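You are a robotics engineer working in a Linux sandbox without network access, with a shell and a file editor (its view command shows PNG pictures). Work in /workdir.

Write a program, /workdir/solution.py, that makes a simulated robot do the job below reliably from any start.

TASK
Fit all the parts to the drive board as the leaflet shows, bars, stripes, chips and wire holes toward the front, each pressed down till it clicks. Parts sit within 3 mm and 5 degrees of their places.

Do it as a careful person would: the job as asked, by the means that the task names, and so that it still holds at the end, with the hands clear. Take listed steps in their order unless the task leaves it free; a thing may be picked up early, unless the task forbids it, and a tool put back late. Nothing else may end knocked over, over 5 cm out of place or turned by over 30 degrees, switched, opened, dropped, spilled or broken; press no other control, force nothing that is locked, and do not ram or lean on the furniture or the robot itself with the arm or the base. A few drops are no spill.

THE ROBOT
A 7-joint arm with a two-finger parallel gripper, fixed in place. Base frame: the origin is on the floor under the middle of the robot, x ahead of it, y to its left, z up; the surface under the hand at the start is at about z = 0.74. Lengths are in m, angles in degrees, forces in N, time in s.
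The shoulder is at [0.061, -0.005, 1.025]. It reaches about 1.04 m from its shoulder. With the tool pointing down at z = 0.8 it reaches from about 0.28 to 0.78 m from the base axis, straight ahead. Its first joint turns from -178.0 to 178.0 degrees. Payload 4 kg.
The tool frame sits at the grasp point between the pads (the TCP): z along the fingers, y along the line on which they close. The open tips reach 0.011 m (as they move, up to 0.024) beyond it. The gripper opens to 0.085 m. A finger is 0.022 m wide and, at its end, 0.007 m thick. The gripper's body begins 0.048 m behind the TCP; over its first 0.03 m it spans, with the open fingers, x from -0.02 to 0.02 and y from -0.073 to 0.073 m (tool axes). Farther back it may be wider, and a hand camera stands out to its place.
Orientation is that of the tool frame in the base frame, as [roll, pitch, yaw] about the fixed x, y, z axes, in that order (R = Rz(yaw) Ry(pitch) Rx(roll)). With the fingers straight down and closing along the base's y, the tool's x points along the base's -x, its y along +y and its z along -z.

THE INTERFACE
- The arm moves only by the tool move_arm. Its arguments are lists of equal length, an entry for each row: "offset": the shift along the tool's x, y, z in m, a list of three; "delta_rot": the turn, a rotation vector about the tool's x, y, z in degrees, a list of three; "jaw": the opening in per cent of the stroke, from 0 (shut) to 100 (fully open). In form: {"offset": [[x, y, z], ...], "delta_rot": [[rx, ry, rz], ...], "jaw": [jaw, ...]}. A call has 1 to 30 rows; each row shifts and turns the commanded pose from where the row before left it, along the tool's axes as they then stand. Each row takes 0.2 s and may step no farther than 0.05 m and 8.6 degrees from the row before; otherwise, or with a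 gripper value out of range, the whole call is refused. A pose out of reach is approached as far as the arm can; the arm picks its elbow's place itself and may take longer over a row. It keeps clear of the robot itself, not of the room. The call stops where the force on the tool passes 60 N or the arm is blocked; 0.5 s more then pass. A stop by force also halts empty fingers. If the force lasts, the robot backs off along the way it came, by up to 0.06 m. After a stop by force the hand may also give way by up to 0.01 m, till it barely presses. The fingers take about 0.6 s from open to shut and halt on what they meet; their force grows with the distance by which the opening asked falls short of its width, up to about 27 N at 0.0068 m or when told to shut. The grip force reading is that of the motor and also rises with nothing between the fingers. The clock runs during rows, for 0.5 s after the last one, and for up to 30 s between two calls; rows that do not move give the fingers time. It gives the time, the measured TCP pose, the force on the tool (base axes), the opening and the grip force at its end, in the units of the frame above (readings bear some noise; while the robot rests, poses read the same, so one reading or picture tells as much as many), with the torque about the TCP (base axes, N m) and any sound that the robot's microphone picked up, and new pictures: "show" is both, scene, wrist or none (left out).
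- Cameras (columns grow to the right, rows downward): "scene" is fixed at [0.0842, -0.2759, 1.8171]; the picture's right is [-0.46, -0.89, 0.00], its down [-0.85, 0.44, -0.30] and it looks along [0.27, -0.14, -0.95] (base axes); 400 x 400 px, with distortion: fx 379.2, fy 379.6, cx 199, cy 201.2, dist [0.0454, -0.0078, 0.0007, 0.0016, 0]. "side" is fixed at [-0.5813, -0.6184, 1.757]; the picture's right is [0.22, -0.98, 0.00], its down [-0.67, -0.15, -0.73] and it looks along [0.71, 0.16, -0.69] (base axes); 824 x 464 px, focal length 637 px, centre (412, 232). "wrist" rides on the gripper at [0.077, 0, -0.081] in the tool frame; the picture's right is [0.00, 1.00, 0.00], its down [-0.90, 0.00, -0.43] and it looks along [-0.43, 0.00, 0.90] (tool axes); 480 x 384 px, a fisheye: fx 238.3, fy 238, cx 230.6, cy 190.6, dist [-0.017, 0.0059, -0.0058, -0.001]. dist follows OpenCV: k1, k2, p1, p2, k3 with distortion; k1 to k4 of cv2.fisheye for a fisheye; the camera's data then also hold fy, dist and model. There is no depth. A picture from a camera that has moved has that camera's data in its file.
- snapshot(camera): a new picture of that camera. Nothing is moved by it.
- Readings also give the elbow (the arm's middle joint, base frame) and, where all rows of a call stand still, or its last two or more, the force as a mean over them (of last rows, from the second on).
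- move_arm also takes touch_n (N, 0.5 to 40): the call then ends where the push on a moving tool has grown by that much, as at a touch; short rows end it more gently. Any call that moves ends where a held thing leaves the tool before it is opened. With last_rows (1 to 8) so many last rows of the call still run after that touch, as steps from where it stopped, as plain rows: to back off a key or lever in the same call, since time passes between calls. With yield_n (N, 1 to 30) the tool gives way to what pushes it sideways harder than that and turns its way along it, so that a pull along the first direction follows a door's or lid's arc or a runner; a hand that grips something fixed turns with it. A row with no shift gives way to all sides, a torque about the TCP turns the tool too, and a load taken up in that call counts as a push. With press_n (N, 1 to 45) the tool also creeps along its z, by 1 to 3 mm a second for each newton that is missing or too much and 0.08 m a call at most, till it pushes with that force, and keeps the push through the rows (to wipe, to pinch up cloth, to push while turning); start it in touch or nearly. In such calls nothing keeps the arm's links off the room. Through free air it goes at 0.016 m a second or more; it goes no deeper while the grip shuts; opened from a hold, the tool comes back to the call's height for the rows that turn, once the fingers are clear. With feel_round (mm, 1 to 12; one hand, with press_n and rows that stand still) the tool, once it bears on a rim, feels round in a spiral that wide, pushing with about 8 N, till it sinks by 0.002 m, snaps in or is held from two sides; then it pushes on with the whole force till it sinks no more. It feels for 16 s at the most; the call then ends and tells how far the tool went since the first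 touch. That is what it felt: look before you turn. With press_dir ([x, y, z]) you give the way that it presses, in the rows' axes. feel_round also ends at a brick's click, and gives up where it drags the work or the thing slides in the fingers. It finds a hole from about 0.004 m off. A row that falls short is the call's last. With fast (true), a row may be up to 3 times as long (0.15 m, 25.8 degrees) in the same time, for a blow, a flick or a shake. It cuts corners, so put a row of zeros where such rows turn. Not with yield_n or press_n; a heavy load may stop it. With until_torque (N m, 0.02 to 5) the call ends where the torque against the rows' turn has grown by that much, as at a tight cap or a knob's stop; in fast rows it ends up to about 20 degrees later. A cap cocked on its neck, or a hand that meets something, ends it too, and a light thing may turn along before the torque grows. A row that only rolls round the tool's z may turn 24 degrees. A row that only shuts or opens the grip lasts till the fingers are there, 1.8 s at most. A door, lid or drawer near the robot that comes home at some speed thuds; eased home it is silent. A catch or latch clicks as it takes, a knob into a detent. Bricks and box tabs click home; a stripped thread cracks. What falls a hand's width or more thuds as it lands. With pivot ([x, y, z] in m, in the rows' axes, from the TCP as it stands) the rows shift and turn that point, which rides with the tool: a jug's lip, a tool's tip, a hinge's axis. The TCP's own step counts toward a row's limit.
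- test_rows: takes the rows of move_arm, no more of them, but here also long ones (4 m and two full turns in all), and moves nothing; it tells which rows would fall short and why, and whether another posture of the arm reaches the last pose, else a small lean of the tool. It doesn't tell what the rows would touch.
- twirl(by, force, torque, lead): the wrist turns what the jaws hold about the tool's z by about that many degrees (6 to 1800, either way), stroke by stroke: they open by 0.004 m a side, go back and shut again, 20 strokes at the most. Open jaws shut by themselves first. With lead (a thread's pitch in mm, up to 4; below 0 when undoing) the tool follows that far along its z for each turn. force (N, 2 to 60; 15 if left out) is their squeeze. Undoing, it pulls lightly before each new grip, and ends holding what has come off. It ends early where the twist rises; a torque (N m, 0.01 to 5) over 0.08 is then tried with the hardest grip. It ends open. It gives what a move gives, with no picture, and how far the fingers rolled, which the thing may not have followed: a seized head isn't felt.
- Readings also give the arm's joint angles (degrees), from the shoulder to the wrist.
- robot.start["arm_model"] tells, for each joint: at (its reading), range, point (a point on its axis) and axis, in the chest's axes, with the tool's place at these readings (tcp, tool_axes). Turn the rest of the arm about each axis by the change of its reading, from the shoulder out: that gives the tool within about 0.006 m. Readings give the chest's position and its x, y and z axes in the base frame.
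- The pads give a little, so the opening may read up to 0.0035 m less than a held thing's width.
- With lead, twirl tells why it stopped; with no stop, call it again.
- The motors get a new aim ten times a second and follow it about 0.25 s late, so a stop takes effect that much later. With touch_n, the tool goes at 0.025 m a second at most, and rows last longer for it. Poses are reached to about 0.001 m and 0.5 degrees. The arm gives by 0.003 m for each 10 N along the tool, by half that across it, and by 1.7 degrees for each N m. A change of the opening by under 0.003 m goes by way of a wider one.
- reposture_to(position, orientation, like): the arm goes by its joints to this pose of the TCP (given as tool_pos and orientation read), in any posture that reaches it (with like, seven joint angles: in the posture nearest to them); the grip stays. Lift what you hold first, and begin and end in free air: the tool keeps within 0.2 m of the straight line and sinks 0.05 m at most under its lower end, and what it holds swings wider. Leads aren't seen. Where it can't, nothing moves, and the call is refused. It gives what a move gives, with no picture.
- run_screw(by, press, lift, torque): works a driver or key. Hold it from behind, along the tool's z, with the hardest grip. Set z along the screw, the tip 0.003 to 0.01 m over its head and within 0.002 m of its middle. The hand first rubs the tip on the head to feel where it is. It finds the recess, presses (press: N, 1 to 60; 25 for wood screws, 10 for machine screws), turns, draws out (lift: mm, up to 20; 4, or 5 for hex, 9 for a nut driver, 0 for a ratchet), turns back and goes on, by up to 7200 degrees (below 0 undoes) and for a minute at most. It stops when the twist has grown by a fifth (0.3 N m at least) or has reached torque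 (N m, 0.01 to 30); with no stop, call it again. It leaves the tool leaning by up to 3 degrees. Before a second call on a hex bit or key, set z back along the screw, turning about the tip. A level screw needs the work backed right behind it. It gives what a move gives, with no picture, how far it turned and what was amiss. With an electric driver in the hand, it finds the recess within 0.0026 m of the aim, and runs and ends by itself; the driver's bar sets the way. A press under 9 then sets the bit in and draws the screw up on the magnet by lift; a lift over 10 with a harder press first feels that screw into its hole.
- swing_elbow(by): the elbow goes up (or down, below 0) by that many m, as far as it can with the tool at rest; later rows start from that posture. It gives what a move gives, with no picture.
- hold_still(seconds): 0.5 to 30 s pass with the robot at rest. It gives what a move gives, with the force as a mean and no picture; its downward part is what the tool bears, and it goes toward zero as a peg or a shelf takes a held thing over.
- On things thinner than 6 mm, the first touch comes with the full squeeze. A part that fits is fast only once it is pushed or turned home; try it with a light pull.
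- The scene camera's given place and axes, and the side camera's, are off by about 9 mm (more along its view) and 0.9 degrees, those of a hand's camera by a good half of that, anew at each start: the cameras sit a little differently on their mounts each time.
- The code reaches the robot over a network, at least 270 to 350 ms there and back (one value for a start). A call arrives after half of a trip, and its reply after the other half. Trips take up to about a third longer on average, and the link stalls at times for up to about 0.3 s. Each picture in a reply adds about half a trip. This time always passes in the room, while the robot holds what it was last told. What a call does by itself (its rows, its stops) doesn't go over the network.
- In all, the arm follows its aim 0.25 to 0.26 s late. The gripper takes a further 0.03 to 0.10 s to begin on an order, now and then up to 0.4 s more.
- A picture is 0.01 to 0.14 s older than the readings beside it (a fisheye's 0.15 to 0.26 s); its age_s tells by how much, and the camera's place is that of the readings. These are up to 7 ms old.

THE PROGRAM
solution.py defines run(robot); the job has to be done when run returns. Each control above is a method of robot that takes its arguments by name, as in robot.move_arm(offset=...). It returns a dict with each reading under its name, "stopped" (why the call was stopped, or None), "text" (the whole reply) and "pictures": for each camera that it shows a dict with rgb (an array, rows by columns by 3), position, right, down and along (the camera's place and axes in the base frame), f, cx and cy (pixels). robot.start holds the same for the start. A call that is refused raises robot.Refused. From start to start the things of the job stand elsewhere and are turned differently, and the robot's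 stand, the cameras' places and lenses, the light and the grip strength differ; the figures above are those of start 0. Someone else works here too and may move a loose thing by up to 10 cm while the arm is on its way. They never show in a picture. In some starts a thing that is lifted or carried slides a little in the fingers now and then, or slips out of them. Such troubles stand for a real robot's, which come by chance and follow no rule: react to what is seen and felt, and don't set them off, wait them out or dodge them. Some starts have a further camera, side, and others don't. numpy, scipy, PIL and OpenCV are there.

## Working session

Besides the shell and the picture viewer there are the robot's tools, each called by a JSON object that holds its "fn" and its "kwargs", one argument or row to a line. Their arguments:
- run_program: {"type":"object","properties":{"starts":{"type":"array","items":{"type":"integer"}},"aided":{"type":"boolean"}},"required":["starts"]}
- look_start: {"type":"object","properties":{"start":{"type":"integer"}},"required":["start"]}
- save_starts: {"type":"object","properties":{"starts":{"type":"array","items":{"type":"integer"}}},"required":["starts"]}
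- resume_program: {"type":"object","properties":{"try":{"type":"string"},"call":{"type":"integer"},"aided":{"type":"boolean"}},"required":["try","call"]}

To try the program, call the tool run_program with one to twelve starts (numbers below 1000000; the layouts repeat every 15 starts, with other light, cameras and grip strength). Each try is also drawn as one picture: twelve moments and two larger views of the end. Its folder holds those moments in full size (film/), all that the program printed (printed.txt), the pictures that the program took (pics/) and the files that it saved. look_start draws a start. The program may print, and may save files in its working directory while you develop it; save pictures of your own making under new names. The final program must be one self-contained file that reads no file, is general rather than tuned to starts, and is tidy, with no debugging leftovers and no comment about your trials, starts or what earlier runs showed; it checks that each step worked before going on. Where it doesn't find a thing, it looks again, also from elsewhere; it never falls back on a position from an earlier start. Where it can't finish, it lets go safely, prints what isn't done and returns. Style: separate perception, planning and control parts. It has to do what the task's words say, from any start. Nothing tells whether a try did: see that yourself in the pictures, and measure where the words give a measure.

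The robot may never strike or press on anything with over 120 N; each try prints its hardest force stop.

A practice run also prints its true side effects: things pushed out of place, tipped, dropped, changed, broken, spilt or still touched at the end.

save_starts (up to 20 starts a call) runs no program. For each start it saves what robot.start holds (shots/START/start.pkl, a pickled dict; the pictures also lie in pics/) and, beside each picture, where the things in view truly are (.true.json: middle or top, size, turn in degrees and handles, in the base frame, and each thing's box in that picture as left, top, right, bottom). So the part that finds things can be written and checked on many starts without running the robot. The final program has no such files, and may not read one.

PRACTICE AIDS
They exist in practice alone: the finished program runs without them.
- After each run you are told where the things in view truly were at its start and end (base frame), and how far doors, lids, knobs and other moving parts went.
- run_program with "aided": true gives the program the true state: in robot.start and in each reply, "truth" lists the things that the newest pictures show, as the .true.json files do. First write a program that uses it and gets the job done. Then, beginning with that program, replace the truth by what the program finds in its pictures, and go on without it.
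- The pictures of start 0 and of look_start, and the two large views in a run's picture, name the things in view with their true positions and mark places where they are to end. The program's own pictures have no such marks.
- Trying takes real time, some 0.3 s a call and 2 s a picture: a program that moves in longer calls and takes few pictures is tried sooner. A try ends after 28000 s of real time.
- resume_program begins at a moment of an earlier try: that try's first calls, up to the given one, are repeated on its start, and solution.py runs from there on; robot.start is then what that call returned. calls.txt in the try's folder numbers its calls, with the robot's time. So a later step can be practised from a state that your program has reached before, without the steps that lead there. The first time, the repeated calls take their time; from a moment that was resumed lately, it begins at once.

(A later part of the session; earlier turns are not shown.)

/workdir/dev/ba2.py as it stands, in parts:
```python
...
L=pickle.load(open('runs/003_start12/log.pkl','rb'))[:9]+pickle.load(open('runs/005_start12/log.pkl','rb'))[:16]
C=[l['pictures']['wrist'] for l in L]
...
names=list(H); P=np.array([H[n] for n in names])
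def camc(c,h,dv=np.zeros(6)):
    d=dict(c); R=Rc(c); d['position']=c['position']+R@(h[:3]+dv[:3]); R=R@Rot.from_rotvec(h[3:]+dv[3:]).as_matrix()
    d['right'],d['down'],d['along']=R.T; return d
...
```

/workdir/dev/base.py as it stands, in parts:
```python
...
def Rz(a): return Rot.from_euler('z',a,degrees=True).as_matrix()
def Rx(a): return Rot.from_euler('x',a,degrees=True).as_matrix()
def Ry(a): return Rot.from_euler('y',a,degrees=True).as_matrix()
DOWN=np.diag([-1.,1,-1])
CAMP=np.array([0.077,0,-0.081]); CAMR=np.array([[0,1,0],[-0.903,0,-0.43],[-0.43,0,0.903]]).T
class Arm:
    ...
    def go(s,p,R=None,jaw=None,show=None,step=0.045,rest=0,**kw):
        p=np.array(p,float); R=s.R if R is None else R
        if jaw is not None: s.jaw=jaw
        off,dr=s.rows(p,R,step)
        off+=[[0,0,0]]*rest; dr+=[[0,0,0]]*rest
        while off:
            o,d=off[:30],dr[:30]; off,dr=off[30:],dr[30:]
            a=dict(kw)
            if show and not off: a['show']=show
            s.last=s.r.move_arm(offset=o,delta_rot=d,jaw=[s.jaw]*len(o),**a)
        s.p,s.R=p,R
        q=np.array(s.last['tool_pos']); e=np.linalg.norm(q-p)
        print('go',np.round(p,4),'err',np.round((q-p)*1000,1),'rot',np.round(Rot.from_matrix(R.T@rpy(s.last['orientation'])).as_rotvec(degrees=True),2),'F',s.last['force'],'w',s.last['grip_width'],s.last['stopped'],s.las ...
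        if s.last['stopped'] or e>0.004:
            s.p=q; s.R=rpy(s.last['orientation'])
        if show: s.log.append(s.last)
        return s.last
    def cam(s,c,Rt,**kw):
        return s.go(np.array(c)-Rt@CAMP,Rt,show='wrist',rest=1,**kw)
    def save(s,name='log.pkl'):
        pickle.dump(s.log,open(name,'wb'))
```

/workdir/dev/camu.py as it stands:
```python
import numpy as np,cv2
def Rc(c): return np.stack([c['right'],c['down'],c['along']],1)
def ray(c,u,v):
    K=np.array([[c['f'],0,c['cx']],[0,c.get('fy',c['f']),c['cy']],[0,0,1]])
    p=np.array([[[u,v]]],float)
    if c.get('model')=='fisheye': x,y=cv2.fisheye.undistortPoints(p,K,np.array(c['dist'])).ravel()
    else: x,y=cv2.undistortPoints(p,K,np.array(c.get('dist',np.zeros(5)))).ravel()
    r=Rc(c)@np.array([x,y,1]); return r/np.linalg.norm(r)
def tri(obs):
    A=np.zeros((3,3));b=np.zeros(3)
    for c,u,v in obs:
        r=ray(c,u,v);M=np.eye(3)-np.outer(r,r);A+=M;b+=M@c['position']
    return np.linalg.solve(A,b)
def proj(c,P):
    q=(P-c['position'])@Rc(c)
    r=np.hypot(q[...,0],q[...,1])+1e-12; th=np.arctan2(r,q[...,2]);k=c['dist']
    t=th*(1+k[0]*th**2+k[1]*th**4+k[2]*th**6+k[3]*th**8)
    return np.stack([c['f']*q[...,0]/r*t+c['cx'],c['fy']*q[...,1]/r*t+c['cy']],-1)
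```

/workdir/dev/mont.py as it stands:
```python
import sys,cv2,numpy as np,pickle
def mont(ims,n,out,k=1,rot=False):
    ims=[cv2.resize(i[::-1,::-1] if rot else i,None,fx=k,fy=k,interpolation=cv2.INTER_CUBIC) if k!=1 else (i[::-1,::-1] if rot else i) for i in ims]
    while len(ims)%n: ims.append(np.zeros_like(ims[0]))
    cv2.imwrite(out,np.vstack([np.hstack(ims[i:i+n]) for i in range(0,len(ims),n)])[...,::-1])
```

```bash
cd /workdir; cat >> dev/ba2.py <<'EOF'
print('----')
n=len(C)
def res2(x,intr=True):
    Pp=x[6:6+P.size].reshape(-1,3); dv=x[6+P.size:6+P.size+6*n].reshape(n,6); k=x[-4:]; r=np.zeros((len(obs),2))
    for i in set(ci):
        c=camc(C[i],x[:6],dv[i]); c['f']=c['f']*(1+k[0]); c['fy']=c['fy']*(1+k[0]); c['cx']+=k[1]*100; c['cy']+=k[2]*100; c['dist']=c['dist']+[k[3],0,0,0]
        r[ci==i]=proj(c,Pp[pj[ci==i]])-obs[ci==i,2:]
    return np.r_[r.ravel(),(dv[:,:3]/0.0003*0.15).ravel(),(dv[:,3:]/0.001*0.15).ravel(),k*KW]
for KW in [1e4,1]:
    s=least_squares(res2,np.r_[h,P.ravel(),np.zeros(6*n+4)],loss='soft_l1',f_scale=0.3,x_scale=1e-3,max_nfev=15)
    r=s.fun[:2*len(obs)]; print(s.cost,np.median(abs(r))*1.48,(s.x[:3]*1000).round(2),np.degrees(s.x[3:6]).round(2),s.x[-4:])
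    if KW>1: s0=s
dv=s0.x[6+P.size:-4].reshape(n,6)
for i in range(n):
    R=Rc(C[i]); d=np.array([0.557,0.09,0.773])-C[i]['position']; w=R@dv[i,3:]
    mv=np.array(L[i]['tool_pos'])-L[i-1]['tool_pos']
    print(i,(R@dv[i,:3]*1000).round(2),np.degrees(w).round(2),'at target',((R@dv[i,:3]+np.cross(w,d))*1000).round(2),'mv',mv.round(2),L[i]['joint angles'])
P=s0.x[6:6+P.size].reshape(-1,3)
o=(P[names.index('SL1')]+P[names.index('SR1')])/2; ex=P[names.index('SR2')]-P[names.index('SL2')]; yaw=np.degrees(np.arctan2(ex[1],ex[0])); print(o,yaw)
Q=(P-o)@Rz(yaw)
print('; '.join(f'{n} {q[0]*1000:.2f} {q[1]*1000:.2f} {p[2]*1000:.1f}' for n,q,p in zip(names,Q,P)))
EOF
python3 dev/ba2.py | sed -n '/----/,$p'
```

```text
----
11.835840740056522 0.11430234893947727 [-0.52  1.89  0.62] [0.42 0.44 0.25] [-1.11606914e-06 -1.17063978e-08  3.05503788e-07 -2.25530017e-06]
11.56291347275372 0.11372328681460772 [-0.54  1.82  0.6 ] [0.33 0.44 0.25] [-0.00049292 -0.00051076  0.00250427 -0.00181982]
0 [0.16 0.21 0.36] [ 0.04 -0.03 -0.02] at target [0.32 0.4  0.36] mv [ 0.02 -0.01  0.02] [-3.8, 62.2, -49.1, 40.8, 30.3, 111.6, 152.0]
1 [-0.21  0.28  0.68] [-0.    0.03 -0.06] at target [-0.32  0.25  0.68] mv [-0.   -0.   -0.08] [-5.7, 66.1, -47.8, 49.0, 31.4, 101.1, 150.8]
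2 [ 0.06 -0.05 -0.46] [0.03 0.02 0.04] at target [-0.05  0.07 -0.44] mv [-0.04 -0.09 -0.05] [-18.9, 64.5, -48.4, 66.9, 34.8, 90.2, 153.0]
3 [-0.16  0.06 -0.07] [ 0.03 -0.    0.05] at target [-0.14  0.18 -0.07] mv [-0.    0.09 -0.  ] [-9.6, 65.7, -48.6, 64.2, 32.2, 89.7, 145.8]
4 [ 0.21 -0.41 -0.44] [-0.06 -0.02 -0.02] at target [ 0.22 -0.59 -0.3 ] mv [-0.    0.09  0.  ] [0.4, 67.9, -48.4, 57.4, 30.1, 91.2, 140.4]
5 [-0.38 -0.06 -0.16] [ 0.03  0.07 -0.03] at target [-0.62  0.04 -0.19] mv [ 0.08  0.   -0.  ] [9.6, 78.4, -44.9, 22.6, 32.7, 108.4, 153.1]
6 [0.03 0.25 0.27] [ 0.08 -0.01  0.02] at target [0.06 0.46 0.24] mv [ 0.   -0.09  0.  ] [-1.2, 74.3, -44.2, 34.8, 33.1, 103.7, 156.9]
7 [ 0.1  -0.48 -0.42] [ 0.03  0.01 -0.06] at target [ 0.15 -0.39 -0.38] mv [ 0.   -0.09 -0.  ] [-9.8, 73.3, -45.1, 38.6, 36.4, 103.1, 162.7]
8 [0.   0.08 0.  ] [-0.07  0.01  0.01] at target [-0.02 -0.26  0.03] mv [-0.08  0.09  0.13] [-8.2, 56.6, -50.1, 56.3, 26.9, 103.6, 147.2]
9 [ 0.26  0.13 -0.03] [-0.    0.    0.01] at target [ 0.24  0.12 -0.04] mv [ 0.06 -0.1  -0.09] [-20.7, 57.5, -48.4, 69.5, 37.4, 79.2, 154.0]
10 [-0.16  0.25 -0.24] [-0.03 -0.01  0.02] at target [-0.12  0.19 -0.23] mv [-0.01  0.08  0.  ] [-16.2, 50.4, -48.7, 83.9, 40.1, 63.8, 140.1]
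11 [-0.17  0.57  0.1 ] [ 0.02 -0.01 -0.02] at target [-0.16  0.61  0.08] mv [ 0.01  0.08 -0.01] [-3.2, 59.9, -47.4, 62.7, 35.2, 80.9, 141.5]
12 [0.1  0.32 0.03] [ 0.02 -0.08  0.01] at target [0.39 0.4  0.19] mv [-0.06 -0.08  0.08] [-23.7, 34.3, -54.5, 99.7, 39.1, 55.1, 134.6]
13 [-0.04 -0.09 -0.18] [0.03 0.03 0.05] at target [-0.16  0.02 -0.15] mv [ 0.02 -0.12 -0.08] [-29.7, 43.2, -33.3, 90.5, 15.2, 53.0, 84.4]
14 [-0.29 -0.61 -0.17] [-0.01  0.07  0.08] at target [-0.42 -0.65 -0.16] mv [0.   0.09 0.01] [-9.1, 40.5, -26.7, 90.4, 20.9, 54.2, 65.5]
15 [ 0.   -0.39 -0.18] [-0.08  0.   -0.01] at target [-0.02 -0.62 -0.04] mv [-0.    0.07 -0.01] [-10.6, 42.7, -32.0, 90.9, 14.9, 49.6, 66.7]
16 [-0.07 -0.03  0.03] [0.   0.   0.03] at target [-0.07 -0.03  0.03] mv [ 0.   -0.07  0.08] [-20.5, 36.5, -35.4, 85.7, 11.6, 62.0, 75.6]
17 [ 0.28  0.27 -0.52] [ 0.06 -0.01  0.01] at target [ 0.31  0.44 -0.44] mv [-0.04 -0.05 -0.08] [-3.8, 29.0, -6.7, 110.9, 7.1, 30.7, -7.4]
18 [0.2  0.56 0.14] [-0.06 -0.02 -0.02] at target [0.25 0.41 0.12] mv [0.01 0.08 0.  ] [5.2, 35.5, -8.2, 95.8, 6.2, 49.2, -15.8]
19 [ 0.05 -0.03  0.17] [-0.02 -0.01 -0.11] at target [-0.07 -0.05  0.19] mv [-0.01  0.08 -0.  ] [20.1, 32.0, -3.8, 104.4, 10.5, 35.1, -31.4]
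20 [-0.17 -0.09  0.24] [0.03 0.03 0.03] at target [-0.31  0.02  0.26] mv [ 0.01 -0.08  0.08] [6.9, 23.6, -6.6, 101.0, 6.7, 46.0, -17.1]
21 [0.13 0.21 0.17] [ 0.09 -0.08  0.06] at target [0.27 0.47 0.33] mv [ 0.03 -0.04 -0.08] [24.3, 39.9, 20.9, 90.7, -4.2, 52.9, -95.1]
22 [-0.18 -0.74  0.74] [-0.07  0.05  0.  ] at target [-0.32 -0.94  0.68] mv [-0.    0.07  0.  ] [22.1, 38.8, 15.2, 89.7, -12.0, 53.2, -92.7]
23 [ 0.59 -0.73  0.53] [-0.09 -0.03 -0.11] at target [ 0.57 -0.99  0.62] mv [-0.    0.09 -0.  ] [38.3, 45.4, 19.3, 78.8, -5.0, 61.6, -111.5]
24 [-0.24  0.19 -0.07] [0.   0.04 0.01] at target [-0.41  0.2  -0.07] mv [ 0.   -0.09  0.08] [31.3, 36.0, 21.1, 81.3, -2.8, 66.8, -102.6]
[0.55795134 0.08954631 0.7699089 ] -89.96789704454969
T0 -111.23 60.91 773.5; T1 -93.32 60.99 773.6; T2 -117.15 36.83 773.6; T3 -87.24 36.87 773.7; L0 -55.24 56.91 773.6; L1 -33.17 56.95 773.6; L2 -55.30 44.94 773.5; L3 -33.16 45.00 773.6; K0_0 -114.14 0.39 773.1; K0_1 -102.27 0.36 773.1; K0_2 -114.23 -10.56 773.1; K0_3 -102.29 -10.64 773.1; K1_0 -74.23 0.40 773.0; K1_1 -62.24 0.39 773.2; K1_2 -74.19 -10.57 773.2; K1_3 -62.25 -10.63 773.2; K2_0 -34.11 0.44 773.1; K2_1 -22.20 0.41 773.1; K2_2 -34.18 -10.54 773.1; K2_3 -22.19 -10.57 773.1; C1_0 5.86 -0.98 773.6; C1_1 29.93 -1.04 773.6; C2_0 49.87 -0.96 773.7; C2_1 73.87 -0.93 773.6; C4_0 42.81 50.98 773.3; C4_1 52.84 50.94 773.3; C3_0 -0.20 50.98 773.2; C3_1 9.87 50.98 773.2; U0 89.68 59.90 773.5; U1 113.67 60.04 773.2; U2 89.82 47.97 773.3; U3 113.58 47.94 773.4; SL0 -141.11 60.25 770.2; SL1 -140.91 0.03 770.2; SL2 -140.88 -59.98 770.3; SR0 140.61 59.91 770.3; SR1 140.91 -0.03 769.7; SR2 141.20 -59.98 769.5
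```

```bash
cd /workdir
python3 - <<'EOF'
import pickle,numpy as np,cv2,sys
sys.path.insert(0,'dev')
from camu import *
d=pickle.load(open('/workdir/shots/12/start.pkl','rb'))
c=d['pictures']['wrist']
for uv,z in [((33,139),0.775),((55,152),0.765),((98,260),0.76)]:
    r=ray(c,*uv); print(c['position']+r*(z-c['position'][2])/r[2])
EOF
cat >> dev/base.py <<'EOF'
def look(a,P,d,yaw,tilt,up=8,roll=0):
    R=Rz(yaw)@Rx(roll)@DOWN@Ry(tilt)
    los=R@Ry(-25.5+up)@np.array([0,0,1.])
    c=np.array(P)-los*d
    p=c-R@CAMP
    if np.linalg.norm(p-a.p)>0.05 or Rot.from_matrix(R.T@a.R).magnitude()>0.5:
        a.go([a.p[0],a.p[1],max(a.p[2],0.86)]); a.go([p[0],p[1],max(p[2],0.86)],R)
    return a.cam(c,R)
EOF
sed -i "s/        print('go',/        if s.last['stopped'] or e>0.004 or VERB: print('go',/; s/^DOWN=/VERB=False\nDOWN=/" dev/base.py
```

```text
[ 0.42157123 -0.28007753  0.775     ]
[ 0.45783825 -0.22764345  0.765     ]
[ 0.73864194 -0.20093551  0.76      ]
```

```bash
cd /workdir; cat > dev/ex1.py <<'EOF'
def run(robot):
    a=Arm(robot)
    T=dict(rcap=(0.4216,-0.280,0.765),trafo=(0.458,-0.2276,0.76),film=(0.54,-0.359,0.747),relayL=(0.657,-0.348,0.751),sink=(0.73,-0.2,0.755),card=(0.605,-0.144,0.774),
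      fuse=(0.397,0.055,0.744),ind=(0.406,0.121,0.759),x4=(0.385,0.289,0.752),relay=(0.505,0.499,0.756),power=(0.558,0.273,0.753),x3=(0.685,0.01,0.75))
    tags=[]
    order=list(T)
    for yaw,tilt,up in [(0,-12,-12),(-90,-12,-12),(-175,-5,-12),(-270,-12,-12),(-225,15,15)]:
        if yaw==-175: a.go([0.5,0,0.9],Rz(-175)@DOWN)
        for n in order:
            if yaw==-175 and n in('x3','sink','relayL','relay'): continue
            if yaw==-225 and n in('x3','sink','relayL'): continue
            look(a,T[n],0.17 if up<0 else 0.165,yaw,tilt+(12 if n in('x3','sink','power','card','relay') and up<0 else 0),up=-up*0+(-8 if up<0 else 12)); tags.append(n)
            a.log[-1]['tag']=n
        order=order[::-1]
    a.save()
EOF
python3 - <<'EOF'
import sys; sys.path.insert(0,'dev')
from base import *
for tilt,up,d in [(-12,-8,.17),(0,-8,.17),(15,12,.165)]:
    R=DOWN@Ry(tilt); los=R@Ry(-25.5+up)@np.array([0,0,1.]); c=-los*d; print(c-R@CAMP,c)
EOF
```

```text
[-0.02909436 -0.          0.05593382] [-0.12125258 -0.          0.11915457]
[-0.01682929 -0.          0.06076059] [-0.09382929 -0.          0.14176059]
[ 0.05773114 -0.          0.0667744 ] [ 0.0043192  -0.          0.16494346]
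```

```bash
cd /workdir; sed -i 's/0.17 if up<0/0.18 if up<0/' dev/ex1.py; cat dev/base.py dev/ex1.py > solution.py
```

```text
(no output)
```

{"fn": "run_program", "kwargs": {
  "starts": [12]
}}

```text
start 12: the program ran to its end; ended at 264 s after 160 calls; force stops 0; side effects: none; picture: runs/006_start12/film.png
truly, at the start (base frame, m): film capacitor middle [0.54, -0.359, 0.747], turned -3.0 degrees; film capacitor middle [0.454, 0.498, 0.747], turned 72.0 degrees; red fuse middle [0.443, -0.051, 0.744], turned 90.0 degrees; blue fuse middle [0.379, 0.376, 0.744], turned 82.0 degrees; orange fuse middle [0.397, 0.055, 0.744], turned -63.0 degrees; three-way connector middle [0.683, -0.005, 0.747], turned -82.0 degrees; two-way connector middle [0.689, 0.054, 0.752], turned -131.0 degrees; four-way connector middle [0.385, 0.289, 0.752], turned 143.0 degrees; cube relay middle [0.505, 0.499, 0.756], turned 95.0 degrees; cube relay middle [0.657, -0.348, 0.751], turned 125.0 degrees; cube relay middle [0.582, 0.512, 0.756], turned -116.0 degrees; red card middle [0.605, -0.144, 0.774], turned -90.0 degrees; purple card middle [0.573, 0.38, 0.774], turned -90.0 degrees; ring inductor middle [0.406, 0.121, 0.759], turned 125.0 degrees; power module middle [0.558, 0.273, 0.753], turned 180.0 degrees; round capacitor middle [0.694, 0.516, 0.764], turned -22.0 degrees
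truly, at the end (base frame, m): film capacitor middle [0.54, -0.359, 0.747], turned -3.0 degrees; film capacitor middle [0.454, 0.498, 0.747], turned 72.0 degrees; red fuse middle [0.443, -0.051, 0.744], turned 90.0 degrees; blue fuse middle [0.379, 0.376, 0.744], turned 82.0 degrees; orange fuse middle [0.397, 0.055, 0.744], turned -63.0 degrees; three-way connector middle [0.683, -0.005, 0.747], turned -82.0 degrees; two-way connector middle [0.689, 0.054, 0.752], turned -131.0 degrees; four-way connector middle [0.385, 0.289, 0.752], turned 143.0 degrees; cube relay middle [0.505, 0.499, 0.756], turned 95.0 degrees; cube relay middle [0.657, -0.348, 0.751], turned 125.0 degrees; cube relay middle [0.582, 0.512, 0.756], turned -116.0 degrees; red card middle [0.605, -0.144, 0.774], turned -90.0 degrees; purple card middle [0.573, 0.38, 0.774], turned -90.0 degrees; ring inductor middle [0.406, 0.121, 0.759], turned 125.0 degrees; power module middle [0.558, 0.273, 0.753], turned 180.0 degrees; round capacitor middle [0.694, 0.516, 0.764], turned -22.0 degrees
go [ 0.6208 -0.348   0.86  ] err [-4.1  1.  -0.8] rot [-0.18  0.1   0.1 ] F [0.1, 0.3, -0.5] w 0.0852 None [-60.5, 85.2, -106.2, 64.7, 93.4, 94.8, 175.6]
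go [ 0.6208 -0.348   0.86  ] err [ -2.   -1.7 -11.5] rot [ 0.22 -0.2   0.1 ] F [0.0, 0.3, 0.5] w 0.0852 None [-60.6, 86.3, -106.1, 65.1, 94.6, 93.9, 175.6]
go [ 0.7077 -0.2     0.86  ] err [ 4.5 -1.3 -0.3] rot [ 0.  -0.1  0.2] F [0.3, -0.2, 0.0] w 0.0852 None [-31.3, 81.6, -100.6, 35.8, 93.7, 102.9, 174.9]
go [0.4827 0.499  0.86  ] err [-1.7  2.9 -2.9] rot [-0.1  0.4 -0.1] F [0.4, 0.0, -0.1] w 0.0852 None [30.5, 74.3, -79.2, 47.1, 70.9, 93.0, 103.5]
go [0.5357 0.273  0.86  ] err [ 0.8 -2.2  4.3] rot [-0.2  0.  -0.1] F [0.4, 0.2, -0.8] w 0.0852 None [-3.2, 70.1, -84.4, 78.4, 69.3, 88.7, 106.2]
go [0.6627 0.01   0.86  ] err [-3.4 -1.6  1.6] rot [ 0.3 -0.2  0.1] F [0.6, 0.5, 0.1] w 0.0852 None [-26.3, 73.4, -85.0, 65.3, 73.2, 92.6, 141.2]
go [0.406  0.1572 0.86  ] err [1.1 4.6 0.2] rot [ 0.1 -0.   0. ] F [-1.2, -0.2, 0.3] w 0.0852 None [-10.3, 56.7, -77.9, 107.2, 60.3, 82.7, 1.9]
go [ 0.605  -0.1217  0.86  ] err [-0.3 -5.3  2.6] rot [ 0.1  0.1 -0. ] F [-0.5, 0.5, -0.4] w 0.0852 None [-44.5, 69.6, -82.1, 75.5, 68.1, 87.9, 60.9]
go [ 0.657  -0.3118  0.86  ] err [ 0.   4.1 -0.7] rot [-0.48 -0.2   0.1 ] F [0.7, -0.6, 0.1] w 0.0852 None [-43.3, 71.6, -73.3, 52.6, 77.5, 89.5, 83.5]
go [ 0.657  -0.3842  0.86  ] err [26.5 60.2 -1.2] rot [0.23 4.4  0.19] F [-0.2, -0.4, 0.3] w 0.0852 None [-30.7, 79.1, -44.6, 1.7, 37.5, 103.1, -62.0]
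go [ 0.657  -0.3842  0.8139] err [18.7 45.4 34.6] rot [0.42 3.7  0.09] F [0.0, -0.4, -1.0] w 0.0852 None [-32.6, 79.8, -44.8, 2.5, 37.0, 102.2, -60.7]
go [ 0.458  -0.2638  0.86  ] err [-3.4 -0.9 -3. ] rot [ 0.12 -0.2   0.1 ] F [0.2, -0.1, -0.2] w 0.0852 None [-70.9, 54.0, -59.2, 87.3, 35.7, 68.2, -82.6]
go [0.3442 0.3298 0.8188] err [ 4.2  0.7 -1.1] rot [-0.17  0.1  -0.1 ] F [-0.6, 0.3, 0.4] w 0.0852 None [27.3, 49.8, -52.2, 102.5, 57.7, 66.4, -150.7]
```

```bash
cd /workdir; cat > dev/crop.py <<'EOF'
import sys; sys.path.insert(0,'dev')
from mont import *; from camu import *
from base import *
def camc(c,h):
    d=dict(c); R=Rc(c); d['position']=c['position']+R@h[:3]; R=R@Rot.from_rotvec(h[3:]).as_matrix()
    d['right'],d['down'],d['along']=R.T; return d
H12=np.r_[np.array([-0.52,1.89,0.62])/1000,np.radians([0.42,0.44,0.25])]
def virt(c,P,half=0.032,n=384):
    z=P-c['position']; d=np.linalg.norm(z); z/=d
    x=np.cross(z,[0,0,1.]); 
    if np.linalg.norm(x)<0.2: x=-c['right']-z*(z@-c['right'])
    x/=np.linalg.norm(x); y=np.cross(z,x)
    g=np.linspace(-half,half,n); X,Y=np.meshgrid(g,g)
    uv=proj(c,P+X[...,None]*x+Y[...,None]*y).astype(np.float32)
    return cv2.remap(c['rgb'],uv[...,0],uv[...,1],cv2.INTER_CUBIC)
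T=dict(rcap=(0.4216,-0.280,0.765),trafo=(0.458,-0.2276,0.76),film=(0.54,-0.359,0.747),relayL=(0.657,-0.348,0.751),sink=(0.73,-0.2,0.755),card=(0.605,-0.144,0.774),
      fuse=(0.397,0.055,0.744),ind=(0.406,0.121,0.759),x4=(0.385,0.289,0.752),relay=(0.505,0.499,0.756),power=(0.558,0.273,0.753),x3=(0.685,-0.005,0.75))
if __name__=='__main__':
    L=pickle.load(open('runs/006_start12/log.pkl','rb'))
    for f,names in [('a',list(T)[:4]),('b',list(T)[4:8]),('c',list(T)[8:])]:
        ims=[]
        for n in names:
            r=[virt(camc(l['pictures']['wrist'],H12),np.array(T[n]),0.04 if n in('trafo','sink','rcap') else 0.03) for l in L if l['tag']==n]
            ims+=r+[r[0]*0]*(5-len(r))
        mont(ims,5,f'v/{f}.png')
EOF
python3 dev/crop.py
```

```text
(no output)
```

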